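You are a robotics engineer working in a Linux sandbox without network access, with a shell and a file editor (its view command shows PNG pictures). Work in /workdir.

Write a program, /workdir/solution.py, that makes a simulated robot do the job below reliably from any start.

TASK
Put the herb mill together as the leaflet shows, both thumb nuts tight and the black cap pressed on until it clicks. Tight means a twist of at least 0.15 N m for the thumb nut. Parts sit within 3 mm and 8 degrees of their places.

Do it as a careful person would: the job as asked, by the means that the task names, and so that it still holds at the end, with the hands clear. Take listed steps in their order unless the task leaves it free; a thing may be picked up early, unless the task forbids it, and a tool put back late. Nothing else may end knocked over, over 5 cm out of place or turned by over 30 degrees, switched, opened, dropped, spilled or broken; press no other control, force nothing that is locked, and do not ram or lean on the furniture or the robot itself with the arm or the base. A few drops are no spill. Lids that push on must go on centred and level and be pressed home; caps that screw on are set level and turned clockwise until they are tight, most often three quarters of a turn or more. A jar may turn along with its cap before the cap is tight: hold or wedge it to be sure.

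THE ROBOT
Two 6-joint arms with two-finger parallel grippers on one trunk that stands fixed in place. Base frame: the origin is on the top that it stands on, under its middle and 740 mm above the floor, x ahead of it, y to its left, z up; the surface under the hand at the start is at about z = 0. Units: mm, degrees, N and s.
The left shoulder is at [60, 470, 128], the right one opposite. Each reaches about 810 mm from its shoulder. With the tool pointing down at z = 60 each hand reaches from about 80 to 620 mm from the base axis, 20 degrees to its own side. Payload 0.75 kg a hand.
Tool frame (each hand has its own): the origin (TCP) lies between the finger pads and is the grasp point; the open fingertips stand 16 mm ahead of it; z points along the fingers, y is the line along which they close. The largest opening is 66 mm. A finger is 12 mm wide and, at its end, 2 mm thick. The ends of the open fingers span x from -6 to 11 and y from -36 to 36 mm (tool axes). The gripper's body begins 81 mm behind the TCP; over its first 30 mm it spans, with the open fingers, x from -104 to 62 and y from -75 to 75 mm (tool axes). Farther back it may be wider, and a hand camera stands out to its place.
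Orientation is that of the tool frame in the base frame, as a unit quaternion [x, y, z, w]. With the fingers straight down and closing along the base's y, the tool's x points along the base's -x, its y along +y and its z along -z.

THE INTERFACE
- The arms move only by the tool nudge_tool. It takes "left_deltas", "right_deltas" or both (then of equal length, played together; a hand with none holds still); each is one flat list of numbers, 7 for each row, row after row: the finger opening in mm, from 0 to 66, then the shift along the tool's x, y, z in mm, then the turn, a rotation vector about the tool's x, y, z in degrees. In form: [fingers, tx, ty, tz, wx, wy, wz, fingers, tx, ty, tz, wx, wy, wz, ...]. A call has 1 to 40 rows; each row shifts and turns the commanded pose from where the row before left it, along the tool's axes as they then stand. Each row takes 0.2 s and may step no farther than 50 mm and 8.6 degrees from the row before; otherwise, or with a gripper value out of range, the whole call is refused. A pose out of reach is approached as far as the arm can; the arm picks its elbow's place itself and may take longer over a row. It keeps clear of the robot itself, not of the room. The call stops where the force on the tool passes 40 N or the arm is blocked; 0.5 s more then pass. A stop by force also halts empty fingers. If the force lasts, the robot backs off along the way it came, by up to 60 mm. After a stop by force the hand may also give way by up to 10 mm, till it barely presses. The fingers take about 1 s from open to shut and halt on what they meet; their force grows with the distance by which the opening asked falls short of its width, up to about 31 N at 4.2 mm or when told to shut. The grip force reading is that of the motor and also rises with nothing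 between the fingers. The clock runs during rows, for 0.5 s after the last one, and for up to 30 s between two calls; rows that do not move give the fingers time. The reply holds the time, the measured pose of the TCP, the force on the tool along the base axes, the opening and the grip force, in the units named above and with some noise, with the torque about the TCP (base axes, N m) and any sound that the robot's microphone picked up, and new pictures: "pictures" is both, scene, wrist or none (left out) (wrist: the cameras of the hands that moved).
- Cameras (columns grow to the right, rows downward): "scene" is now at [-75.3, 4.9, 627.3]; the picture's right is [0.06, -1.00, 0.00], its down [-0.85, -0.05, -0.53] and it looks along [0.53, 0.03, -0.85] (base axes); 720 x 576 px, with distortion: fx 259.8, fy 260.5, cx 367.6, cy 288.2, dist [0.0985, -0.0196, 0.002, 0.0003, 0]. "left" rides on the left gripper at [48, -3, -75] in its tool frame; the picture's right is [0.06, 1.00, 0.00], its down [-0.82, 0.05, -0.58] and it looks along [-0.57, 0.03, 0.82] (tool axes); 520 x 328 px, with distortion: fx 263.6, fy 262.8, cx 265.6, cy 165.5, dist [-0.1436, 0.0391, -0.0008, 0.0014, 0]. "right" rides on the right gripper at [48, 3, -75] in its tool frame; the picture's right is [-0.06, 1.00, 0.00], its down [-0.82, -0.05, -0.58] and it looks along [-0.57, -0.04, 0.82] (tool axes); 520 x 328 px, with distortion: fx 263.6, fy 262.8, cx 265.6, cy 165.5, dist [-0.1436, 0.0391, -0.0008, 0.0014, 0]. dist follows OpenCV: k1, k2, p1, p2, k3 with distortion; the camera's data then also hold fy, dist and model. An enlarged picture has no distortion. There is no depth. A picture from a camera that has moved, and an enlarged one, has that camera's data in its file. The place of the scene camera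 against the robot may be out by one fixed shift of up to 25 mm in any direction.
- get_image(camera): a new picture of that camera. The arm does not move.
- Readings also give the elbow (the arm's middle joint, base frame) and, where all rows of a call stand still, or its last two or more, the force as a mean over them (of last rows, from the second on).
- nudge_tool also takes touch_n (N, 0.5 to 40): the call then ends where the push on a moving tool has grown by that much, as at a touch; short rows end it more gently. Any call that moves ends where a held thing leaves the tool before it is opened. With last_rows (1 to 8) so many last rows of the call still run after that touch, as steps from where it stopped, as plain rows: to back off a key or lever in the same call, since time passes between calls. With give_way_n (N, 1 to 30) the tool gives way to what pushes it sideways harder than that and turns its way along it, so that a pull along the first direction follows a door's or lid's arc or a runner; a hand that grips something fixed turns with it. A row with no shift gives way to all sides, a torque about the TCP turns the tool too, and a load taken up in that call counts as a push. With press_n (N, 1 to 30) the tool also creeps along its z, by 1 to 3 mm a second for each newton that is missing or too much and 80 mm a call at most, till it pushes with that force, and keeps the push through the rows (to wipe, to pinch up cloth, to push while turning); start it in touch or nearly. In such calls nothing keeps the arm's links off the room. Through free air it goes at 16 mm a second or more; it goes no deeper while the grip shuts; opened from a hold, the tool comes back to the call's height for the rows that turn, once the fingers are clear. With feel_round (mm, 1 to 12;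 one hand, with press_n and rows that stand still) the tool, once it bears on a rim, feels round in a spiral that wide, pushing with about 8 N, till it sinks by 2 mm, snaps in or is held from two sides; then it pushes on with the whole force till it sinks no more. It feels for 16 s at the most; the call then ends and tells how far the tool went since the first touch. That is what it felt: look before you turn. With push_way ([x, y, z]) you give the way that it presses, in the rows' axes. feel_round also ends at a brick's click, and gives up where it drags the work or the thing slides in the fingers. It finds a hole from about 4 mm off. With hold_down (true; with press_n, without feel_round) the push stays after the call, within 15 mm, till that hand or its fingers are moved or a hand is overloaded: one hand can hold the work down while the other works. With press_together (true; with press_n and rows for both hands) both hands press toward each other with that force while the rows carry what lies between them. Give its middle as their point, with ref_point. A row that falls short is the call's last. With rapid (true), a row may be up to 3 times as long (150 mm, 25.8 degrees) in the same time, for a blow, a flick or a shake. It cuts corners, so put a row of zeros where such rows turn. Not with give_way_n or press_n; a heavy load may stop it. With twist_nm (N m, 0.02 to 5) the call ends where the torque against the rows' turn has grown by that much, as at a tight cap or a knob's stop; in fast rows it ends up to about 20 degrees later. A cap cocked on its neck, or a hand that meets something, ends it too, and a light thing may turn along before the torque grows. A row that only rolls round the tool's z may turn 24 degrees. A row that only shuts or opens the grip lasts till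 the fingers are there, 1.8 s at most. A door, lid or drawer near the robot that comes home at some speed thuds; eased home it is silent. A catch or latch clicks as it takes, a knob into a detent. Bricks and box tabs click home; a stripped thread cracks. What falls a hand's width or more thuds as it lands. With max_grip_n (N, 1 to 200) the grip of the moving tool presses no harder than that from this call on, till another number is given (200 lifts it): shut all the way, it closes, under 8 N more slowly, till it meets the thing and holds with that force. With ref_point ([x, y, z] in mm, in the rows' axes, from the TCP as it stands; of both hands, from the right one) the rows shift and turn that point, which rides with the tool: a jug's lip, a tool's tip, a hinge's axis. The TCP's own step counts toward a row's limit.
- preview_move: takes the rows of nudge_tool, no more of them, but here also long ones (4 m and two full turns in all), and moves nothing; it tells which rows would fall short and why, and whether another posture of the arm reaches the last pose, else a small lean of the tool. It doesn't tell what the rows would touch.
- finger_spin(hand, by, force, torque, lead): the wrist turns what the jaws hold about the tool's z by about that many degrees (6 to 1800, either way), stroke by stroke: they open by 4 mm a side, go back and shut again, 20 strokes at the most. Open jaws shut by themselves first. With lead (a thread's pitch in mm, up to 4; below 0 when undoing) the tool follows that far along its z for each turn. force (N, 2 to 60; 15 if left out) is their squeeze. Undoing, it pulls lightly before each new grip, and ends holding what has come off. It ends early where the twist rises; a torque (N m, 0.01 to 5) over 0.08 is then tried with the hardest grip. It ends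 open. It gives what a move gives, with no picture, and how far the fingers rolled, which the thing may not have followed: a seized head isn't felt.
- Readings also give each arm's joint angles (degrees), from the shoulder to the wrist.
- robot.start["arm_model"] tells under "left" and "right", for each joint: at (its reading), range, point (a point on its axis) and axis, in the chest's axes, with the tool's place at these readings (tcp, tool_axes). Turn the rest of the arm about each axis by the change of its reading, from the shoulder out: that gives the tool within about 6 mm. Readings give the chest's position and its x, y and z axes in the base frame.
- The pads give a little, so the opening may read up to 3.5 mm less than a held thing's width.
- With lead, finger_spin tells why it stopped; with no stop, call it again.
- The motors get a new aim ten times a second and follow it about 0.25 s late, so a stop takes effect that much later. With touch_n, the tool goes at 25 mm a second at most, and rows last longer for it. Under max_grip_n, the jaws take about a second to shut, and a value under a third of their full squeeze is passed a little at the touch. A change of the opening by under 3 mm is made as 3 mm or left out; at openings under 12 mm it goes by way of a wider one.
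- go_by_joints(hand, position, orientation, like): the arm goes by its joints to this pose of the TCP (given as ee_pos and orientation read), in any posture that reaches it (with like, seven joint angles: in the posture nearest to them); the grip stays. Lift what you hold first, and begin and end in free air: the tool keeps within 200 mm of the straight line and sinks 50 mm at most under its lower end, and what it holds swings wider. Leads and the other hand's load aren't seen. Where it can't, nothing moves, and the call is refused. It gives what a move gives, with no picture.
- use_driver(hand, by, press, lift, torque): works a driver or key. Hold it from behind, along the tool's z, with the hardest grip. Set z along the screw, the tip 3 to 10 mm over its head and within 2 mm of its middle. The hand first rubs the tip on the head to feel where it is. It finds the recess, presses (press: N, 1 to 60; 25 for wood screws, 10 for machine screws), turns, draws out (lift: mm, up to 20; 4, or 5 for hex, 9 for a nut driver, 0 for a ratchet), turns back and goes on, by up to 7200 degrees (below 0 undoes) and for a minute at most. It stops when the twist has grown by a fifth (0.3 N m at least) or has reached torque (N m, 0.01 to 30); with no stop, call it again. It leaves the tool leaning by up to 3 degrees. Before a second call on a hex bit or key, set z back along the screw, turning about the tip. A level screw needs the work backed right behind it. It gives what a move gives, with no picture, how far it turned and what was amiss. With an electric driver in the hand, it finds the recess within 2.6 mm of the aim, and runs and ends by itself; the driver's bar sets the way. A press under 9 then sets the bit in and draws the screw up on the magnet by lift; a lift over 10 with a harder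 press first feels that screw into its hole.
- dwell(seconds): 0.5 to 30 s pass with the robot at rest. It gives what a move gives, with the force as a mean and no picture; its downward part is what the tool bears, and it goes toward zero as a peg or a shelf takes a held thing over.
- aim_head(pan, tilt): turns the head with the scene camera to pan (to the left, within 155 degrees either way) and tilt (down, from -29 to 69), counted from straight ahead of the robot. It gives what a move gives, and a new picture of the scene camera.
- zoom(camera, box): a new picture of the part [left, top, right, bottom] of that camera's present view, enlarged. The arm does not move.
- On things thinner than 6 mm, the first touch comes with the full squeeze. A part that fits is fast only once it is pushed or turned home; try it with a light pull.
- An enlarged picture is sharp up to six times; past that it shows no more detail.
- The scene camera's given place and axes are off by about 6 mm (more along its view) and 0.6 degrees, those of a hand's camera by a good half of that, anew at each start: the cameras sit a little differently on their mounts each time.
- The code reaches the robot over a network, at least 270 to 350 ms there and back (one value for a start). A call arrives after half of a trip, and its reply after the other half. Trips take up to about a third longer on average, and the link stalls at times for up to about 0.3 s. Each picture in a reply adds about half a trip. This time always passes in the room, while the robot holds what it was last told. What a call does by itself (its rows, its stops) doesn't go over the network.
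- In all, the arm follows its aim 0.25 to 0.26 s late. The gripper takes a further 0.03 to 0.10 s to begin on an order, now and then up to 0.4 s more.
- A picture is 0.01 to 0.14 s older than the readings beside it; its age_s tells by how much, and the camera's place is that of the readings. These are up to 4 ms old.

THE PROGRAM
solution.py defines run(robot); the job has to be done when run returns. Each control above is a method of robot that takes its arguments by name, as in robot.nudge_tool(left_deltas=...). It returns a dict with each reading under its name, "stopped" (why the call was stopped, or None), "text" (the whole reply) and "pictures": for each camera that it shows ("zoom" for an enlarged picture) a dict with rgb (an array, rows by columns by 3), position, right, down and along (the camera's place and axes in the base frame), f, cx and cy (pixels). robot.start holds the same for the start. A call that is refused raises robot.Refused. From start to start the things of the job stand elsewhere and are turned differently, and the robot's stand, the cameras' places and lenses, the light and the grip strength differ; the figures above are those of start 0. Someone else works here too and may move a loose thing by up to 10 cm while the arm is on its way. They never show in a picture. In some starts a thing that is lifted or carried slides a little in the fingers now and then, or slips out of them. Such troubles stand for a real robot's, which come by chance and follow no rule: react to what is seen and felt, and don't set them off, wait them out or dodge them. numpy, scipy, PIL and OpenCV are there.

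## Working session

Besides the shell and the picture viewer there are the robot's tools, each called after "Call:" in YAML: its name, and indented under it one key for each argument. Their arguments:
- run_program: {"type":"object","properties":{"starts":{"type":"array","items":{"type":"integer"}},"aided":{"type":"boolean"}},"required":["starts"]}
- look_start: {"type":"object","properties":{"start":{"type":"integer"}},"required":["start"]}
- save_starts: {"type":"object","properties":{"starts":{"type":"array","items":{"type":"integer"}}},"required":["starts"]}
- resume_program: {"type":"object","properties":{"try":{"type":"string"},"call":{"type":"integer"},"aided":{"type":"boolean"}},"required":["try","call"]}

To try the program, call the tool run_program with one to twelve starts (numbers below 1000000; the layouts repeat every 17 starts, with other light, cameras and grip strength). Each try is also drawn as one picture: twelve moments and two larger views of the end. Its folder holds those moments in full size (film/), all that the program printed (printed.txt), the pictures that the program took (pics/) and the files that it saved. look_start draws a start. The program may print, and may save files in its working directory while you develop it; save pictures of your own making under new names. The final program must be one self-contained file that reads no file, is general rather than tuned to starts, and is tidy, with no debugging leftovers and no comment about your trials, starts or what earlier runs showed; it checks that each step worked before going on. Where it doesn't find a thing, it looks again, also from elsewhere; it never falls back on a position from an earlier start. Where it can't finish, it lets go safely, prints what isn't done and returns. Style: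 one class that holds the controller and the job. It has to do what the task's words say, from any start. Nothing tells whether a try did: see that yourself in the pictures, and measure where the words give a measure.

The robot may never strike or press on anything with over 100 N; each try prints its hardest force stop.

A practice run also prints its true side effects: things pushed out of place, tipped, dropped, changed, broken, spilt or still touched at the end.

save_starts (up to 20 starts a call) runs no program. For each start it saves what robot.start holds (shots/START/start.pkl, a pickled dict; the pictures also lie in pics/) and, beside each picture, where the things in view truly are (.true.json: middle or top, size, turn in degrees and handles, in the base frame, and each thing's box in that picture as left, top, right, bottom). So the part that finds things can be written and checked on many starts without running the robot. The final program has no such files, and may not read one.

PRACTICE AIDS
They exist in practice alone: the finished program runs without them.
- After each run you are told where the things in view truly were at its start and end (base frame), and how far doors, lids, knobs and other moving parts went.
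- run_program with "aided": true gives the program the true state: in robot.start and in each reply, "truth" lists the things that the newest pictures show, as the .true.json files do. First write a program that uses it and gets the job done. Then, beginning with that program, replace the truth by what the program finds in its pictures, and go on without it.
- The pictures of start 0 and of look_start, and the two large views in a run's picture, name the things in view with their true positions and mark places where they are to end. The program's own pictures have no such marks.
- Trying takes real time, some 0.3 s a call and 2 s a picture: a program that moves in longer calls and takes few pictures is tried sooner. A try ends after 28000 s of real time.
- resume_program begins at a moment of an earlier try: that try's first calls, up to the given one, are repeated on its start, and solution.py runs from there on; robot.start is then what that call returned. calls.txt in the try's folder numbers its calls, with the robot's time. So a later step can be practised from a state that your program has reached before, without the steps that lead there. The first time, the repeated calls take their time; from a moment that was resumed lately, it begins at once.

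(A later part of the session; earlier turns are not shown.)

```bash
cd /workdir/dev; cat src/70_handling.py
```

```text
    # ----------------------------------------------------------- planning

    def awkwardness(self, arm, tools, opening, room, limit=np.inf):
        """How strained and cramped the arm is at the tool's poses and on its way back from the first of them.

        It is infinite where the arm cannot be there, or is strained beyond the limit.
        """
        postures = []
        for pose in tools + [tools[0] @ frame(UP * -back) for back in (20, 45)]:
            postures.append(self.joints(arm, pose))
            q = postures[-1]
            if not within_limits(q) or np.abs(q - postures[0]).max() > 100 or strain(q) > limit:
                return np.inf
        if any(self.clearance(arm, q, room, opening) < 0.5 for q in postures):
            return np.inf
        hull = hand_hull(round(opening + 2))
        gap = min(hull_gap(hull, raised(self.tool(arm, q), 7), room.cloud) for q in postures)
        return max(map(strain, postures)) + 0.3 * max(0, 8 - gap)

    def holds(self, name, seats, choices):
        """The hands and grasps that can have a part at one of the seats, each with its best seat; the best first.

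        A seat has the part's pose there, the poses that it passes on its way in, and a cost.
        """
        room, known, found = self.surroundings([name]), {}, []
        for arm, grasp in product(self.arms, choices):
            costs = []
            for seat in seats:
                key = (arm.side, grasp.opening, (np.round(seat.pose @ grasp.pose, 2) + 0.0).tobytes())
                if key not in known:
                    tools = [pose @ grasp.pose for pose in (seat.pose, *seat.passes)]
                    known[key] = self.awkwardness(arm, tools, grasp.opening, room)
                costs.append(2 * known[key] + seat.cost + grasp.cost)
            if min(costs) < np.inf:
                found.append(Record(arm=arm, grasp=grasp, seat=seats[np.argmin(costs)], cost=min(costs)))
        return sorted(found, key=lambda hold: hold.cost)

    def best_hold(self, holds, pose, room, limit=np.inf):
        """The best of the holds that also suits the part in this pose, or None."""
        best = None
        for hold in holds:
            if hold.cost < limit:
                cost = hold.cost + self.awkwardness(hold.arm, [pose @ hold.grasp.pose], hold.grasp.opening, room,
                                                    limit - hold.cost)
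                if cost < limit:
                    best, limit = Record(arm=hold.arm, grasp=hold.grasp, seat=hold.seat, cost=cost), cost
        return best

    def seats(self, name):
        """The poses that a part may have in its place, each with those that it passes on the way."""
        kind = KIND[name]
        height, gates = SEATS[kind]
        taken = [self.things[other].pose[1, 3] for other in self.fitted if KIND[other] == "nut"]
        places = [y for y in (STUD_Y, -STUD_Y) if y not in taken] if kind == "nut" else [0]
        swing = {"nut": STROKE / 2, "crank": 33}.get(kind, 0)
        yaws = {"hopper": (90, -90), "crank": (-90,)}.get(kind, range(0, 360, 15))
        return [seat_at(upright([0, y, height], yaw), upright([0, y, self.over(name)], yaw),
                        *[upright([0, y, height], yaw + way * swing) for way in (1, -1) if swing])
                for y, yaw in product(places, yaws)]

    @staticmethod
    def over(name):
        """The height at which a part is brought over its place."""
        height, gates = SEATS[KIND[name]]
        return max(height + gates[0], SPINDLE_TOP * (name == "hopper")) + 14

    def free_spots(self, name):
        """Places on the table with room for a part, the handiest for both arms first."""
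        room, radius = self.surroundings([name]), norm(CLOUDS[KIND[name]][:, :2]).max()
        low = cKDTree(room.cloud[room.cloud[:, 2] < 130, :2])
        spots = carry(self.base, [(x, y, 0) for x in range(140, 501, 30) for y in range(-300, 301, 30)])
        gaps = low.query(spots[:, :2])[0] - radius
        reach = np.max([norm(spots - carry(self.base, SHOULDER * [1, sign, 0])) for sign in (1, -1)], 0)
        return [spots[k] for k in np.argsort(reach - 2 * np.minimum(gaps, 45)) if gaps[k] > 18]

    def plan_relay(self, name, endings):
        """The best way to put a part down anew: so that one of the endings can follow, or else more upright."""
        kind, start, room = KIND[name], self.things[name].pose, self.surroundings([name])
        openings = self.holds(name, [seat_at(start)], grasps(kind, slant(start) > 20))
        for stance in stances(kind):
            if slant(stance) > 20 and slant(stance) > slant(start) - 40:
                continue
            best, count = Record(cost=np.inf), 0
            for spot in self.free_spots(name)[:40]:
                stops = [upright(spot, yaw) @ stance for yaw in range(0, 360, 30)]
                alike = not period(kind, stance)
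                for group in [stops] if alike else [[stop] for stop in stops]:
                    onward = Record(cost=0) if slant(stance) > 20 else self.best_hold(endings, group[0], room, best.cost)
                    for stop in group if onward else ():
                        hold = self.best_hold(openings, stop, room, best.cost - onward.cost)
                        if hold:
                            best = Record(arm=hold.arm, grasp=hold.grasp, seat=seat_at(stop), cost=hold.cost + onward.cost)
                count += best.cost < np.inf
                if count > 5:
                    break
            if count:
                return best
        raise Trouble(f"no hand can bring the {name} to its place")

    # ---------------------------------------------------- taking and putting

    def inspect(self, arm, name, reach):
        """Measure the pose of a part that stands before the hand."""
        thing = self.things[name]
        view = self.look(arm, carry(thing.pose, CLOUDS[thing.kind]), reach + 5)
        others = self.in_the_way(view, thing.pose[:3, 3], [name])
        found = refine(view, thing.kind, polish(view, thing.kind, thing.pose, reach, reach, others).pose, others,
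                       (3, 3, 2, 0.6, 0.6, 3), (9, 7, 5, 4, 3, 2, 1.5))
        if found.quality < LIKENESS[thing.kind] - 0.2:
            self.vacant.append(self.things.pop(name).pose[:3, 3])
            raise Trouble(f"the {name} is not where it was")
        thing.pose = found.pose

    def approach(self, name, plan):
        """Bring the open fingers round a part with the planned hand and grasp."""
        arm, grasp, thing = plan.arm, plan.grasp, self.things[name]
        self.park(self.other(arm))
        self.set_fingers(arm, grasp.opening)
        self.travel(arm, thing.pose @ grasp.pose @ frame(UP * -45))
        self.inspect(arm, name, 14)
        self.slide(arm, thing.pose @ grasp.pose @ frame(UP * -18))
        self.inspect(arm, name, 4)
        self.slide(arm, thing.pose @ grasp.pose, 4)
        self.settle(arm, thing.pose @ grasp.pose, UP * 12, 1.0, 1.0)

    def grasp(self, name, plan):
        arm, grasp, thing = plan.arm, plan.grasp, self.things[name]
        self.approach(name, plan)
        self.set_fingers(arm, 0)
        if not -4.5 < self.width(arm) - grasp.width < 2:
            self.let_go(arm, grasp.opening)
            raise Trouble(f"the fingers missed the {name}")
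        in_hand = inverse(self.tool(arm)) @ thing.pose
        in_hand[1, 3] -= carry(in_hand @ grasp.pose, UP * 12)[1]
        arm.held = Record(name=name, kind=thing.kind, pose=in_hand, grasp=grasp)
        del self.things[name]

    def lift(self, arm):
        """Raise the held part from where it stands; if that is on the spindle or in the slot, it is taken off first."""
        pose, rise = self.load(arm), 25
        if arm.held.kind == "box" and abs(pose[1, 3]) < 8 and slot(-10)[0, 3] < pose[0, 3] < 0:
            self.bring(arm, frame(AHEAD * (slot(-12) - pose)[0, 3]) @ pose, free=False)
        elif arm.held.kind != "box" and norm(pose[:2, 3]) < 10:
            rise = max(rise, self.over(arm.held.name) - pose[2, 3])
        self.slide(arm, raised(self.tool(arm), rise), 4, free=False)
        self.regard(arm)

    def load(self, arm):
        """The pose of the part in the hand."""
        return self.tool(arm) @ arm.held.pose

    def regard(self, arm):
        """Measure how the part lies in the fingers."""
        held, tool, pose = arm.held, self.tool(arm), self.load(arm)
        view = self.look(arm, carry(pose, CLOUDS[held.kind]), 7)
        grip = tool @ frame(UP * 12, turn([90, 0, 0]))
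        others = view.screens + ([(self.assembly(), HOME)] if norm(pose[:2, 3]) < 110 else [])
        found = refine(view, held.kind, pose, others, (1.5, 1.5, 0.5, 0.5, 0.5, 1), (14, 9, 7, 5, 3, 2, 1.5), grip)
        moved = refine(view, held.kind, polish(view, held.kind, pose, 5, 14, others, grip).pose, others,
                       (2, 2, 0.5, 1, 1, 4), (9, 7, 5, 3, 2, 1.5), grip)
        if moved.quality > found.quality + 0.04:
            found = moved
        if found.quality < LIKENESS[held.kind] - 0.25:
            raise Trouble(f"the {held.name} does not show in the fingers")
        held.pose = inverse(tool) @ found.pose

    def bring(self, arm, pose, step=4.0, **options):
        self.slide(arm, pose @ inverse(arm.held.pose), step, **options)

    def let_go(self, arm, opening):
        """Open the fingers and draw the hand back; what it held stays where it is."""
        if arm.held:
            self.things[arm.held.name] = Record(kind=arm.held.kind, pose=self.load(arm))
        arm.held = None
        self.set_fingers(arm, opening)
        self.slide(arm, self.tool(arm) @ frame(UP * -45), 5, free=False)

    def put_down(self, arm, pose):
        """Set the held part down on the table."""
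        name = arm.held.name
        self.travel(arm, raised(pose, 25) @ inverse(arm.held.pose), 12)
        self.regard(arm)
        self.bring(arm, raised(pose, -3), 3, free=False)
        self.let_go(arm, arm.held.grasp.opening)
        self.things[name].pose = frame((self.things[name].pose - pose)[:3, 3] * [1, 1, 0]) @ pose
        self.inspect(arm, name, 6)

    def fetch(self, name, seats, choices):
        """Take hold of a part so that it can go to one of the seats, passing it on by the table if need be."""
        endings = self.holds(name, seats, choices)
        for _ in range(4 if endings else 0):
            plan = self.best_hold(endings, self.things[name].pose, self.surroundings([name]))
            if plan:
                self.grasp(name, plan)
                return plan
            plan = self.plan_relay(name, endings)
            self.grasp(name, plan)
            self.lift(plan.arm)
            self.put_down(plan.arm, plan.seat.pose)
        raise Trouble(f"no hand can bring the {name} to its place")

    # ------------------------------------------------------- at the mill

    def assembly(self):
        return merged([(SHAPES[self.things[name].kind], self.things[name].pose) for name in ["mill", *self.fitted]])

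    def orient(self, arm, *points):
        """Take a picture of the mill and of the points, and correct the arm's idea of its place from it."""
        points = [block(-54, 54, -76, 76, 67, 67).reshape(-1, 3), UP[None] * 175, *points]
        solids = [(SHAPES[self.things[name].kind], self.things[name].pose) for name in self.loose()
                  if norm(self.things[name].pose[:2, 3]) < 110]
        if arm and arm.held:
            points.append(carry(self.load(arm), CLOUDS[arm.held.kind]))
            solids.append((SHAPES[arm.held.kind], self.load(arm)))
        view = self.look(arm, np.concatenate(points), 4)
        found = resect(view, view.pose, self.assembly(), 4, view.screens + solids, (2, 0.5))
        if found.quality > 0.5:
            if arm:
                arm.local = found.pose @ inverse(view.pose) @ arm.local
                view.screens = [(view.screens[0][0], self.tool(arm))]
            view.pose = found.pose
        return view

    def height(self, arm, seat):
        """How far the held part is above the seat."""
        return self.load(arm)[2, 3] - seat[2, 3]

    def bear(self, arm, force, path=(), **options):
        """Have the robot press straight down with the force, while the arm follows the path."""
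        aims = [q + joints_for(arm.side, arm.aim) - arm.q for q in path]
        self.play(arm, aims, 4, press_n=force, push_way=(-arm.aim[2, :3]).tolist(), **options)
        self.take_up_aim(arm)

    def wiggle(self, arm, seat, angle):
        """Turn the held part to and fro about its axis while it bears down, and end at the seat's heading."""
        level = raised(seat, self.height(arm, seat))
        poses = [self.tool(arm)] + [level @ upright([0, 0, 0], way * angle) @ inverse(arm.held.pose)
                                    for way in (0, 1, 0, -1, 0)]
        self.bear(arm, 3, [q for a, b in zip(poses, poses[1:]) for q in self.line(arm, a, b, 1.5)])

    def sinking(self, arm):
        """How the held part moves for a degree of the shoulder."""
        return self.base[:3, :3] @ jacobian(arm.side, arm.q + arm.errors[3:9], arm.held.pose[:3, 3])[:3, 1]

    def line_up(self, arm, pose):
        """Hold the part just clear of the pose, where the shoulder alone can lower it there."""
        way = self.sinking(arm)
        over = frame(4 * way / way[2]) @ pose
        self.bring(arm, over, free=False)
        self.orient(arm)
        self.regard(arm)
        self.settle(arm, over @ inverse(arm.held.pose), arm.held.pose[:3, 3], 0.5, 1.5)

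    def descend(self, arm, height, force):
        """Lower the held part with the shoulder alone, so that the other joints stay put, and press on."""
        shoulder, aim = np.eye(6)[1], joints_for(arm.side, arm.aim)
        end = arm.q + shoulder * (height - self.load(arm)[2, 3]) / self.sinking(arm)[2]
        step = shoulder * (end + self.lag(arm, end, shoulder) - aim)
        aims = [aim + step * k / 6 for k in range(1, 7)]
        if self.play(arm, aims + [aims[-1], aims[-1] + self.give(arm, UP * -force)]):
            self.take_up_aim(arm)

    def enter(self, arm, seat, gate, tactics):
        """Lower the held part past the height above its seat at which it has to find a hole or a pin.

        Where it stays on the rim, the tactics are tried in turn: to feel round, or to wiggle by an angle.
        """
        for _ in range(4):
            self.line_up(arm, raised(seat, gate))
            self.descend(arm, seat[2, 3] + gate - 2.5, 3)
            for tactic in tactics:
                if self.height(arm, seat) < gate - 2.5:
                    return
                if tactic == "feel":
                    self.bear(arm, 4, feel_round=3)
                else:
                    self.wiggle(arm, seat, tactic)
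            if self.height(arm, seat) < gate - 2.5:
                return
        raise Trouble(f"the {arm.held.name} does not find its way onto the mill")

    def confirm(self, arm, name, seat):
        """Look at a part that was let go of, and count it as fitted if it sits in its place."""
        view, thing = self.orient(arm, carry(seat, CLOUDS[KIND[name]])), self.things[name]
        others = view.screens + [(self.assembly(), HOME)]
        sags = (0, 4, 8) if name == "crank" else (0,)      # the crank hangs in its play until the cap is on
        found = max((refine(view, thing.kind, seat @ frame(axes=turn([0, sag, 0])), others, (0.6, 0.6, 3, 3, 3, 3),
                            (12, 9, 7, 5, 4, 3, 2, 1.5)) for sag in sags), key=lambda trial: trial.quality)
        thing.pose = found.pose
        miss = difference(found.pose, seat)
        if found.quality < 0.5 or norm(miss[:3]) > 2.5 or norm(miss[3:]) > 5 + max(sags):
            raise Trouble(f"the {name} does not sit in its place")
        thing.pose = found.pose if name == "crank" else seat
        self.fitted.append(name)

    def carry_over(self, name, choices):
        """Take a part and hold it over its place."""
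        plan = self.fetch(name, self.seats(name), choices)
        arm, seat = plan.arm, plan.seat.pose
        self.lift(arm)
        self.travel(arm, raised(seat, self.over(name) - seat[2, 3]) @ inverse(arm.held.pose), 12)
        self.orient(arm)
        return arm, seat

    def set_on(self, name):
        """Bring a part over the mill and lower it onto its seat."""
        arm, seat = self.carry_over(name, grasps(KIND[name]))
        gates = SEATS[KIND[name]][1]
        for gate in gates:
            last = {"hopper": ("feel", 2.5), "crank": (15, 33)}.get(name) if gate == gates[-1] else None
            self.enter(arm, seat, gate, last or ("feel",))
        self.bring(arm, raised(seat, -1), 3, push=UP * -4)
        self.follow(arm, [arm.q], free=False)
        self.let_go(arm, arm.held.grasp.opening)
        self.confirm(arm, name, seat)
```

```bash
cd /workdir/dev; cat src/80_job.py src/85_rest.py src/90_run.py; cat debug.py x9.py x7.py
```

```text
    # ------------------------------------------------------ the thumb nuts

    def roll(self, arm, rows, **options):
        """Play rows of finger opening, shift along the fingers and roll about them. Returns why it stopped."""
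        for opening, shift, angle in rows:
            arm.opening, arm.aim = opening, arm.aim @ upright(UP * shift, angle)
        return self.nudge(arm, np.ravel([(opening, 0, 0, shift, 0, 0, angle) for opening, shift, angle in rows]),
                          **options)

    def start_thread(self, arm, seat):
        """Set the held nut on the middle of its stud and give it a first turn."""
        top = raised(seat, SEATS["nut"][1][0]) @ upright([0, 0, 0], STROKE / 2)
        for _ in range(4):
            self.line_up(arm, raised(top, 2))
            self.descend(arm, top[2, 3] - 0.5, 3)
            if norm((self.load(arm) - top)[:2, 3]) < 2:
                self.roll(arm, [(0, 0, STROKE / 4)] * 4)
                self.things[arm.held.name], arm.held = Record(kind="nut", pose=top), None
                return
        raise Trouble(f"the {arm.held.name} could not be set on its stud")

    def straddle(self, arm, name, seat, grasp, stroke=STROKE):
        """Hold the open fingers round the nut, ready for a stroke. Returns its height above the seat."""
        self.set_fingers(arm, grasp.width + 6)
        view, thing = self.orient(arm), self.things[name]
        start = raised(seat, thing.pose[2, 3] - seat[2, 3])
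        found = refine(view, "nut", start, view.screens + [(self.assembly(), HOME)], (1, 1, 1.5, 2, 2, 0))
        thing.pose = found.pose
        if found.quality < 0.55 or slant(found.pose) > 6 or norm((found.pose - seat)[:2, 3]) > 1.3:
            raise Trouble(f"the {name} does not sit level on its stud")
        height = found.pose[2, 3] - seat[2, 3]
        self.settle(arm, raised(seat, height + 0.5) @ upright([0, 0, 0], stroke / 2) @ grasp.pose, UP * 12, 1.5, 1.2)
        self.follow(arm, [arm.q], free=False)
        return height

    def run_down(self, arm, name, seat, grasp):
        """Turn the nut down in short strokes, with a light grip that slips once it is seated."""
        back, forth = ([(opening, 0, 0)] + [(opening, 0, way * STROKE / 2)] * 2 + [(opening, 0, 0)]
                       for opening, way in ((grasp.width + 6, -1), (grasp.width - 2.4, 1)))
        pressing = [(0, 0, 0), (0, 4, 0), (0, 0, STROKE / 2), (0, 0, STROKE / 2), (0, -4, 0)]
        heights = []
        while len(heights) < 4 or heights[-4] - heights[-1] > 0.5:
            heights.append(self.straddle(arm, name, seat, grasp))
            if heights[-1] < 0.5:
                return
            stroke = pressing if heights[-1] > 5.6 else forth
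            self.roll(arm, stroke + (back + stroke) * 3)
            if 1.3 < heights[-1] <= 5.6:
                self.roll(arm, (back + stroke) * 5)
        if heights[-1] > 1.5:
            raise Trouble(f"the {name} does not run down its stud")

    def tighten(self, arm, name, seat, grasp):
        """Turn the nut slowly with the full grip until it has twice withstood the twist."""
        withstood = 0
        for _ in range(18):
            self.straddle(arm, name, seat, grasp, 24)
            stopped = self.roll(arm, [(0, 0, 0)] * 2 + [(0, 0, 3)] * 8, twist_nm=TWIST)
            withstood = withstood + 1 if "torque" in (stopped or "") else 0
            if stopped:
                self.set_fingers(arm, grasp.width + 6)
                self.take_up_aim(arm)
            if withstood == 2:
                return
        raise Trouble(f"the {name} does not get tight")

    def screw_on(self, name):
        """Set a nut on a free stud, unless it has caught the thread of one already, and turn it tight."""
        choices, seats = [grasp for grasp in grasps("nut") if slant(grasp.pose) > 179], self.seats(name)
        pose = self.things[name].pose
        caught = [seat for seat in seats if norm((pose - seat.pose)[:3, 3]) < 5 and slant(pose) < 6]
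        if caught:
            plan = self.holds(name, caught, choices)[0]
            arm, seat, grasp = plan.arm, plan.seat.pose, plan.grasp
            self.things[name].pose = frame(pose[:3, 3], seat[:3, :3])
            self.approach(name, plan)
        else:
            arm, seat = self.carry_over(name, choices)
            grasp = arm.held.grasp
            self.start_thread(arm, seat)
        self.run_down(arm, name, seat, grasp)
        self.tighten(arm, name, seat, grasp)
        self.let_go(arm, grasp.width + 6)
        self.confirm(arm, name, seat)

    # ------------------------------------------------- the cap and the box

    def press_on(self, name):
        """Set the cap on the spindle and press harder and harder until it clicks."""
        arm, seat = self.carry_over(name, grasps("cap"))
        self.snapped = False
        self.enter(arm, seat, SEATS["cap"][1][0], ("feel",))
        for force in (8, 13, 18, 23, 28, 33):
            if not self.snapped:
                self.follow(arm, [arm.q], push=UP * -force, still=3)
        self.follow(arm, [arm.q], free=False)
        self.let_go(arm, arm.held.grasp.opening)
        if not self.snapped:
            raise Trouble("the cap did not click")
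        self.confirm(arm, name, seat)

    def shove(self, arm, tool_at, depth, end, step, limit):
        """Move the box deeper in steps, pushing harder, up to the limit, where it does not give.

        tool_at gives the tool's pose for each depth of the box. Returns the depth that was reached.
        """
        force = 0.0
        while depth < end - 1 and force <= limit:
            goal = min(depth + step, end)
            self.follow(arm, [self.joints(arm, tool_at(goal))], push=AHEAD * force)
            reached = goal + (carry(self.tool(arm), UP * 16) - carry(tool_at(goal), UP * 16))[0]
            force = force + 1.2 if reached < depth + 1.5 else max(0.0, force - 0.1 * max(0, reached - goal))
            depth = reached
        self.follow(arm, [arm.q], free=False)
        return depth

    def feed(self, arm, depth):
        """Rest the rear end of the held box on the mill's foot, and slide it this far into the slot."""
        nosed = frame(axes=turn([0, 0.7, 0]))
        for aside in (0, 3, -3, 0, 6, -6):
            ready = frame(LEFT * aside) @ slot(-7) @ nosed
            self.bring(arm, raised(ready, 5), free=False)
            self.orient(arm)
            self.regard(arm)
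            self.settle(arm, raised(ready, 4) @ inverse(arm.held.pose), carry(arm.held.pose, [52.5, 0, 0]), 1.0)
            self.descend(arm, FLOOR - 2, 0.5)
            offset = frame([0, aside, np.clip(self.height(arm, ready) + 0.3, -2, 3)])
            reached = self.shove(arm, lambda at: offset @ slot(at) @ nosed @ inverse(arm.held.pose), -7, depth, 3.5, 7)
            if reached > 10:
                return
            self.bring(arm, offset @ slot(-9), free=False)
        raise Trouble("the box does not go into its slot")

    def plan_push(self, depth):
        """The best hand for pushing the box home from this depth, and the tool's pose for each depth."""
        def course(first, last):
            swing = difference(last, first)[3:]
            return lambda at: slot(at) @ touching_knob(
                turn(swing * np.clip((at - depth) / max(BOX_DEPTH - depth, 10), 0, 1)) @ first[:3, :3])

        room, best = self.surroundings(["box"]), Record(cost=np.inf)
        tools = [touching_knob(pointing(yaw, lean) @ turn(UP * roll)) for yaw, lean, roll in
                 product(range(-105, 106, 15), range(20, 71, 10), range(0, 360, 90))]
        for arm in self.arms:
            starts, ends = (sorted([(self.awkwardness(arm, [slot(at) @ tool], 0, room) - 2 * tool[0, 2], k)
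                                    for k, tool in enumerate(tools)])[:25] for at in (depth - 6, BOX_DEPTH + 2))
            for (near, a), (far, b) in product(starts, ends):
                cost = near + far + norm(difference(tools[b], tools[a])[3:]) / 15
                if cost < best.cost:
                    tool_at = course(tools[a], tools[b])
                    if self.awkwardness(arm, list(map(tool_at, np.linspace(depth, BOX_DEPTH, 9))), 0, room) < np.inf:
                        best = Record(arm=arm, tool_at=tool_at, cost=cost)
        if best.cost == np.inf:
            raise Trouble("no hand can push the box home")
        return best.arm, best.tool_at

    def push_home(self, name):
        """Push the box in by its knob with the shut fingers, until it goes no farther."""
        start = self.things[name].pose
        depth = start[0, 3] - slot(0)[0, 3]
        arm, tool_at = self.plan_push(depth)
        ready = frame(LEFT * carry(start, [-52, 0, 0])[1]) @ tool_at(depth - 6)
        self.park(self.other(arm))
        self.set_fingers(arm, 0)
        self.travel(arm, ready @ frame(UP * -45), 10)
        self.orient(arm, carry(start, CLOUDS["box"]))
        self.slide(arm, ready, 4)
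        self.settle(arm, ready, UP * 16, 1.5)
        depth = self.shove(arm, tool_at, depth - 6, BOX_DEPTH + 8, 7, 7)
        self.things[name].pose = slot(min(depth, BOX_DEPTH))
        self.slide(arm, tool_at(depth - 12) @ frame(UP * -45), 5, free=False)
        self.set_fingers(arm, 66)
        self.park(arm)
        self.confirm(None, name, slot(BOX_DEPTH))

    def slide_in(self, name):
        """Feed the box into its slot as far as the hand has room, and push it home."""
        if abs(self.things[name].pose[1, 3]) < 4 and slot(8)[0, 3] < self.things[name].pose[0, 3] < 0:
            return self.push_home(name)
        seats = [seat_at(slot(depth), slot(-12), raised(slot(-12), 70), cost=150 / depth) for depth in (16, 24, 36, 48)]
        plan = self.fetch(name, seats, grasps("box"))
        arm = plan.arm
        self.lift(arm)
        self.travel(arm, plan.seat.passes[1] @ inverse(arm.held.pose), 8)
        self.orient(arm)
        self.bring(arm, raised(slot(-12), 8), free=False)
        self.feed(arm, plan.seat.pose[0, 3] - slot(0)[0, 3])
        self.let_go(arm, plan.grasp.opening)
        return self.push_home(name)

    # ------------------------------------------------------ the whole job

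    def put_back(self, arm):
        """Stand the held part on a free spot of the table."""
        name, kind = arm.held.name, arm.held.kind
        self.lift(arm)
        room = self.surroundings()
        hold = Record(pose=inverse(arm.held.pose), opening=arm.held.grasp.opening, cost=0)
        for stance, spot in product(stances(kind), self.free_spots(name)[:60]):
            stops = [upright(spot, yaw) @ stance for yaw in range(0, 360, 30)]
            costs = [self.awkwardness(arm, [stop @ hold.pose], hold.opening, room) for stop in stops]
            if min(costs) < 5:
                return self.put_down(arm, stops[np.argmin(costs)])
        raise Trouble(f"there is no place to put the {name} down")

    def withdraw(self, arm):
        """Draw the empty hand back from what it is near, and raise it over all that may lie on the table."""
        room = self.surroundings()
        if self.clearance(arm, arm.q, room) < 15:
            self.let_go(arm, min(self.width(arm) + 6, 66) if arm.opening < self.width(arm) - 1.5 else arm.opening)
        start, path = self.tool(arm), []
        least = min(self.clearance(arm, arm.q, room), 8) - 1
        for rise in range(10, round(150 - start[2, 3]), 10):
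            path.append(self.joints(arm, raised(start, rise)))
            if self.clearance(arm, path[-1], room) < least:
                path.pop()
                break
        if path:
            self.follow(arm, path, free=False)

    def clear_hands(self):
        """Put down whatever is held, and park both arms."""
        for arm in self.arms:
            if arm.held and self.width(arm) < arm.held.grasp.width / 2:
                arm.held = None
            if arm.held:
                try:
                    self.put_back(arm)
                except Trouble as trouble:
                    print(f"While putting a part back, {trouble}.")
            if arm.held:
                self.let_go(arm, arm.held.grasp.opening)
            if np.abs(arm.q - PARKED).max() > 4:
                self.withdraw(arm)
                self.park(arm)

    def take_stock(self, name):
        """Find all loose parts anew, and see whether the one in work has come to sit in its place."""
        self.clear_hands()
        self.survey(fallen=True)
        if name not in self.things and name in KIND and KIND[name] in SEATS:
            self.search_mill(name)
        self.find_all(fallen=True)
        if name in self.things and KIND[name] not in ("nut", "box") and (name != "cap" or self.snapped):
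            pose = self.things[name].pose
            seat = min((seat.pose for seat in self.seats(name)), key=lambda seat: norm(difference(pose, seat)))
            if norm((pose - seat)[:3, 3]) < 5:
                with suppress(Trouble):
                    self.confirm(None, name, seat)

    def fit_part(self, name):
        """Bring a part to its place, starting afresh where something goes wrong."""
        step = {"nut": self.screw_on, "cap": self.press_on, "box": self.slide_in}.get(KIND[name], self.set_on)
        for attempt in range(ATTEMPTS):
            try:
                if attempt or name not in self.things:
                    self.take_stock(name)
                if name not in self.things:
                    raise Trouble(f"the {name} is nowhere to be seen")
                if name not in self.fitted:
                    step(name)
                return
            except Trouble as trouble:
                print(f"Attempt {attempt + 1} at the {name} failed: {trouble}.")
        raise Trouble(f"the {name} could not be fitted")

    def assemble(self):
        self.find_mill()
        self.survey()
        for arm in self.arms:
            self.calibrate(arm)
            self.park(arm)
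        self.find_all()
        for name in ORDER:
            self.fit_part(name)

    def work(self):
        try:
            self.assemble()
        except Trouble as trouble:
            print(f"Giving up: {trouble}.")
        with suppress(Trouble):
            self.clear_hands()
        undone = [name for name in ORDER if name not in self.fitted]
        print(f"Not done: {', '.join(undone)}." if undone else "The herb mill is put together.")


def run(robot):
    MillAssembler(robot).work()
# ---- development only
import pickle, time, traceback, json, os
from PIL import Image
np.set_printoptions(precision=2, suppress=True, linewidth=200)
LOG = None
def log(*a):
    global LOG
    if LOG is None: LOG = open('log.txt', 'a')
    LOG.write(' '.join(map(str, a)) + '\n'); LOG.flush()
def draw(view, items, scale=1):
    im = cv2.resize(view.rgb, None, fx=scale, fy=scale, interpolation=cv2.INTER_CUBIC)
    for k, (cam, s, T, others) in enumerate(items):
        i = outline(view, cam, s, T, others)
        for u, v in (project(view, carry(inverse(cam) @ T, s.points[i])) + .5) * scale - .5:
            im[int(round(v)), int(round(u))] = [(255, 0, 255), (0, 255, 255), (255, 255, 0)][k % 3]
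    return im
class Debug(MillAssembler):
    n = 0; lastview = None; snapped = False
    def call(self, control, **k):
        r = super().call(control, **k); self.n += 1
        if 'truth' in r: self.state['truth'] = r['truth']
        odd = [l for l in r['text'].split('\n') if not l.startswith(('clock', 'left_', 'right_', 'chest', 'head pan', 'left joints', 'right joints'))]
        if control not in ('zoom', 'get_image', 'aim_head') and odd: log('  #%d' % self.n, control, ' | '.join(odd)[:400])
        return r
    def look(self, *a, **k):
        v = super().look(*a, **k); v.n = self.n; return v
    def show(self, tag, view, items):
        Image.fromarray(draw(view, items)).save(f'o{view.n:04d}_{tag}.jpg', quality=88)
    def keep(self, name, **k):
        pickle.dump(k, open(name + '.pkl', 'wb'))
def slim(v):
    return {k: x for k, x in vars(v).items() if k not in ('tone', 'maps', 'screens', 'depth')}
def fat(d):
    v = Record(**d); v.tone = np.log(cv2.GaussianBlur(v.rgb.astype(np.float32), (0, 0), 0.9) + 25); v.maps = {}; v.screens = []; v.depth = None; return v
KINDS = {'mill box': 'box', 'burr spindle': 'spindle', 'burr ring': 'ring', 'mill hopper': 'hopper', 'hopper lid': 'lid', 'setting collar': 'collar',
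         'crank handle': 'crank', 'thumb nut': 'nut', 'spindle cap': 'cap', 'spindle rest': 'rest', 'leaflet': 'leaflet'}
def mill_xy(base):
    p = inverse(base)[:2, 3]
    return np.array(min([(350, 30), (350, 80), (300, 30), (300, 80), (200, 80), (200, 30), (250, 30), (250, 80)], key=lambda c: norm(p - c)), float)
def true_things(truth, base):
    out = {}; c = mill_xy(base)
    for t in (truth['things'] if isinstance(truth, dict) else truth):
        kind = KINDS.get(t['name'])
        if not kind: continue
        yaw = t['yaw'] + {'box': 90, 'leaflet': 90}.get(kind, 0)
        pose = upright([t['centre'][0] - c[0], t['centre'][1] - c[1], t['foot_top_z'][0]], yaw)
        if kind == 'crank': pose = pose @ frame([-29.5, 0, 0])
        name = {'nut': 'first nut', 'rest': 'spindle rest'}.get(kind, kind); name = name if name not in out else {'nut': 'second nut'}.get(kind, kind + '2')
        out[name] = Record(kind=kind, pose=pose, tilt=t.get('tilt'))
    return out
def brief(T): return '%s t%.1f y%.1f' % (np.array2string(T[:3, 3], precision=1), slant(T), heading(T[:3, 0]))
import sys
_refine, _resect, M = refine, resect, [None]
def _tag():
    f = sys._getframe(2)
    return (f.f_back or f if f.f_code.co_name[0] == '<' else f).f_code.co_name
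def refine(view, kind, pose, others, *a, **k):
    f = _refine(view, kind, pose, others, *a, **k); tag = _tag(); m = M[0]
    if m and hasattr(view, 'n') and tag not in ('search', 'recognise', 'find_leaflet') and tag[0] != '<':
        m.show(tag, view, [(view.pose, SHAPES[kind], f.pose, others)])
        T = true_things(m.state.get('truth') or [], m.base); T = [t for t in T.values() if t.kind == kind]
        t = min(T, key=lambda t: norm(t.pose[:3, 3] - f.pose[:3, 3])) if T else None
        log(' #%d' % m.n, tag, kind, 'q %.2f/%.2f' % (f.quality, f.share), brief(f.pose), '| true %s t%s y%.0f' % (t.pose[:3, 3].round(), t.tilt, heading(t.pose[:3, 0])) if t else '')
    return f
def resect(view, camera, shape, reach, others=(), *a, **k):
    f = _resect(view, camera, shape, reach, others, *a, **k); tag = _tag(); m = M[0]
    if m and tag == 'orient':
        m.show(tag, view, [(f.pose, shape, HOME, others)]); log(' #%d' % m.n, tag, 'q %.2f' % f.quality, difference(f.pose, view.pose))
    return f
def _truth(self, *names):
    T = true_things(self.state.get('truth') or [], self.base)
    log('   truth', {k: '%s yaw %.0f tilt %s' % (t.pose[:3, 3], heading(t.pose[:3, 0]), t.tilt) for k, t in T.items() if k in names})
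def _state(self, arm, tag=''):
    s = self.state; p = arm.side + '_'; f = lambda a: np.array2string(np.asarray(a, float), precision=1)
    log(' #%d' % self.n, tag, 't%.0f' % s['clock'], brief(self.load(arm)) if arm.held else 'tool ' + f(self.tool(arm)[:3, 3]), 'F', f(s[p + 'contact_force']), 'Mz %.2f' % s[p + 'ft_torque'][2], 'w', self.width(arm), 'lag', f(joints_for(arm.side, arm.aim) - arm.q))
    self.save(str(self.n), True)
def _save(self, tag, quiet=False):
    d = {k: v for k, v in vars(self).items() if k not in ('robot', 'state', 'lenses', 'nudge', 'assemble')}; d['lenses'] = {k: Record(f=v.f, c=v.c, size=v.size, dist=v.dist, pose=v.pose) for k, v in self.lenses.items()}
    os.makedirs('st', exist_ok=True); pickle.dump(d, open('st/%s.pkl' % tag, 'wb'))
    if not quiet: log('=== checkpoint', tag, 'call', self.n, 'clock', self.state['clock'], 'cpu %.0f' % time.process_time())
def restore(cls, robot, *paths):
    import glob
    def far(p):
        d = pickle.load(open(p, 'rb'))
        return sum(norm(chain(a.side, a.q).pose[:3, 3] - robot.start[a.side + '_ee_pos']) for a in d['arms'])
    path = min((f for p in paths for f in glob.glob('/workdir/runs/' + p + '.pkl')), key=far)[14:-4]; log('restored', path)
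    m = cls.__new__(cls); vars(m).update(pickle.load(open('/workdir/runs/' + path + '.pkl', 'rb'))); m.robot = robot; m.state = robot.start; M[0] = m; return m
Debug.truth, Debug.tell, Debug.save = _truth, _state, _save
def _traced(name):
    def f(self, arm, *a, **k):
        r = getattr(MillAssembler, name)(self, arm, *a, **k)
        if hasattr(self, 'lenses'): self.tell(arm, name)
        return r
    setattr(Debug, name, f)
for _n in ('bring', 'settle', 'bear', 'let_go', 'descend'): _traced(_n)
def _grasp(self, name, plan):
    log('PLAN', name, plan.arm.side, 'cost %.1f' % plan.cost, 'lean %.0f' % (180 - slant(plan.grasp.pose)), 'to', plan.seat.pose[:3, 3].round(), 'w', plan.grasp.width, [self.joints(plan.arm, T @ plan.grasp.pose).round() for T in (self.things[name].pose, plan.seat.pose)])
    MillAssembler.grasp(self, name, plan)
Debug.grasp = _grasp
def _init(self, robot): MillAssembler.__init__(self, robot); M[0] = self
Debug.__init__ = _init
def prepare(robot):
    m = Debug(robot); m.find_mill(); m.survey(); log('missing', m.missing(), {k: round(float(t.quality), 2) for k, t in m.things.items() if k != 'mill'})
    for arm in m.arms: m.calibrate(arm); log(arm.side, arm.errors); m.park(arm)
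    m.find_all(); log('missing', m.missing()); m.save('ready'); return m
_print = print
def print(*a, **k):
    if M[0]: log('PRINT', *a)
    _print(*a, **k)
def _fit_part(self, name):
    if name == 'spindle': log('missing', self.missing(), [a.errors for a in self.arms]); self.save('ready')
    MillAssembler.fit_part(self, name); self.save(name.replace(' ', '_'))
def _take_stock(self, name):
    self.save('trouble%d' % self.n); MillAssembler.take_stock(self, name)
    log('STOCK', {k: brief(self.things[k].pose) for k in self.loose()}, 'missing', self.missing()); self.save('stock%d' % self.n)
Debug.fit_part, Debug.take_stock = _fit_part, _take_stock
def go(m, names=None):
    try:
        if names is not None: m.assemble = lambda: [m.fit_part(n) for n in names if n not in m.fitted]
        m.work()
    except Exception: log(traceback.format_exc()); print('EXC')
def run(robot): go(Debug(robot))
def _follow(self, arm, path, push=None, **k):
    MillAssembler.follow(self, arm, path, push, **k)
    if push is not None: self.tell(arm, 'push %s' % push)
Debug.follow=_follow
def run(robot):
    m=restore(Debug,robot,'038_start3/st/527')
    try:
        arm=m.arms[0]
        m.feed(arm,16); m.truth('box'); m.let_go(arm,66); m.save('fed'); m.push_home('box'); m.truth('box'); m.save('box')
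    except Exception: log(traceback.format_exc()); print('EXC')
```

```bash
cd /workdir/runs; ls; grep -v "stops so far" 043_start0/log.txt | grep -n "PLAN\|PRINT\|checkpoint" | cut -c1-220
```

```text
001_start0
003_start0
004_start0
004_start2
005_start0
006_start0
007_start0
008_start0
008_start1
008_start3
009_start0
010_start0
010_start13
010_start8
011_start0
011_start8
012_start0
013_start0
014_start0
015_start0
016_start0
017_start8
018_start0
018_start1
018_start2
018_start3
018_start4
018_start5
018_start6
018_start7
018_start8
019_start10
019_start11
019_start12
019_start13
019_start14
019_start15
019_start16
019_start9
020_start0
020_start12
021_start0
021_start3
022_start0
022_start3
023_start3
024_start12
024_start2
024_start3
024_start6
025_start3
026_start3
027_start3
028_start3
029_start3
030_start3
031_start3
032_start3
033_start3
034_start3
035_start3
036_start3
037_start3
038_start3
039_start3
040_start3
041_start0
041_start1
041_start10
041_start2
041_start4
041_start5
041_start6
041_start9
042_start0
042_start1
042_start10
042_start2
042_start4
042_start5
042_start6
042_start9
043_start0
043_start1
043_start11
043_start12
043_start13
043_start14
043_start16
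043_start5
2:=== checkpoint ready call 55 clock 126.2 cpu 23
3:PLAN spindle left cost 0.4 lean 24 to [ 0.  0. 53.] w 9.6 [array([  60.,   18.,  102.,   26.,   63., -100.]), array([ 54.,  21.,  85.,  10.,  51., -24.])]
20:=== checkpoint spindle call 81 clock 179.4 cpu 29
21:PLAN ring left cost 1.9 lean 24 to [ 0.  0. 68.] w 46 [array([ 70.,  33.,  85.,  12.,  40., -25.]), array([60., 21., 90., -9., 46., 22.])]
44:=== checkpoint ring call 116 clock 244.1 cpu 35
45:PLAN hopper left cost 1.9 lean 24 to [ 0.  0. 76.] w 20.6 [array([ 17.,   8., 118.,  27.,  40., 117.]), array([ 49.,  25.,  76.,  21.,  66., 120.])]
58:PRINT Attempt 1 at the hopper failed: the hopper slipped out of the fingers.
59:=== checkpoint trouble139 call 139 clock 293.2 cpu 39
71:=== checkpoint stock151 call 151 clock 304.0 cpu 97
72:=== checkpoint hopper call 151 clock 304.0 cpu 97
73:PLAN first nut right cost 4.7 lean 0 to [  0. -60.  82.] w 23.2 [array([33., 28., 91., -1., 61.,  6.]), array([ 57.,  38.,  57.,  -1.,  85., -30.])]
136:=== checkpoint first_nut call 269 clock 682.2 cpu 105
137:PLAN second nut right cost 5.1 lean 8 to [-129.  -43.    0.] w 23.2 [array([ 23.,  24.,  98.,  -8.,  62., -46.]), array([68., 34., 81.,  7., 66., 82.])]
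144:PRINT Attempt 1 at the second nut failed: the second nut slipped out of the fingers.
145:=== checkpoint trouble280 call 280 clock 711.4 cpu 109
147:=== checkpoint stock289 call 289 clock 719.7 cpu 117
148:PLAN second nut left cost 4.1 lean 0 to [ 0. 60. 82.] w 23.2 [array([72., 37., 74., -1., 68., -0.]), array([ 53.,  26.,  77.,  -1.,  76., -34.])]
202:=== checkpoint second_nut call 381 clock 1009.5 cpu 124
203:PLAN lid left cost 1.0 lean 24 to [  0.   0. 124.] w 24.2 [array([ 19.,   7., 128.,   1.,  68.,   6.]), array([ 51.,  21.,  80.,  17.,  60., 138.])]
220:=== checkpoint lid call 404 clock 1059.6 cpu 131
221:PLAN collar right cost 1.7 lean 40 to [  0.   0. 139.] w 33.3 [array([ 34.,  12., 131.,   1.,  77.,   5.]), array([ 52.,  24.,  80.,  31.,  48., 129.])]
238:=== checkpoint collar call 433 clock 1122.6 cpu 139
239:PLAN crank right cost 5.6 lean 24 to [  0.   0. 149.] w 17.5 [array([ 64.,  14., 120., -13.,  68., 163.]), array([ 58.,  28.,  65.,   7.,  64., -17.])]
250:PRINT Attempt 1 at the crank failed: the crank does not show in the fingers.
251:=== checkpoint trouble451 call 451 clock 1160.6 cpu 144
254:PRINT While putting a part back, the crank does not show in the fingers.
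265:=== checkpoint stock466 call 466 clock 1217.7 cpu 192
266:PRINT Attempt 2 at the crank failed: no hand can bring the crank to its place.
267:=== checkpoint trouble466 call 466 clock 1217.7 cpu 210
276:=== checkpoint stock477 call 477 clock 1289.1 cpu 259
277:PRINT Attempt 3 at the crank failed: no hand can bring the crank to its place.
278:=== checkpoint trouble477 call 477 clock 1289.1 cpu 278
287:=== checkpoint stock488 call 488 clock 1365.2 cpu 330
288:PRINT Attempt 4 at the crank failed: no hand can bring the crank to its place.
289:=== checkpoint trouble488 call 488 clock 1365.2 cpu 349
298:=== checkpoint stock543 call 543 clock 1636.0 cpu 486
299:PRINT Attempt 5 at the crank failed: no hand can bring the crank to its place.
300:=== checkpoint trouble543 call 543 clock 1636.0 cpu 498
309:=== checkpoint stock554 call 554 clock 1688.2 cpu 527
310:PRINT Attempt 6 at the crank failed: no hand can bring the crank to its place.
311:PRINT Giving up: the crank could not be fitted.
312:PRINT Not done: crank, cap, box.
```

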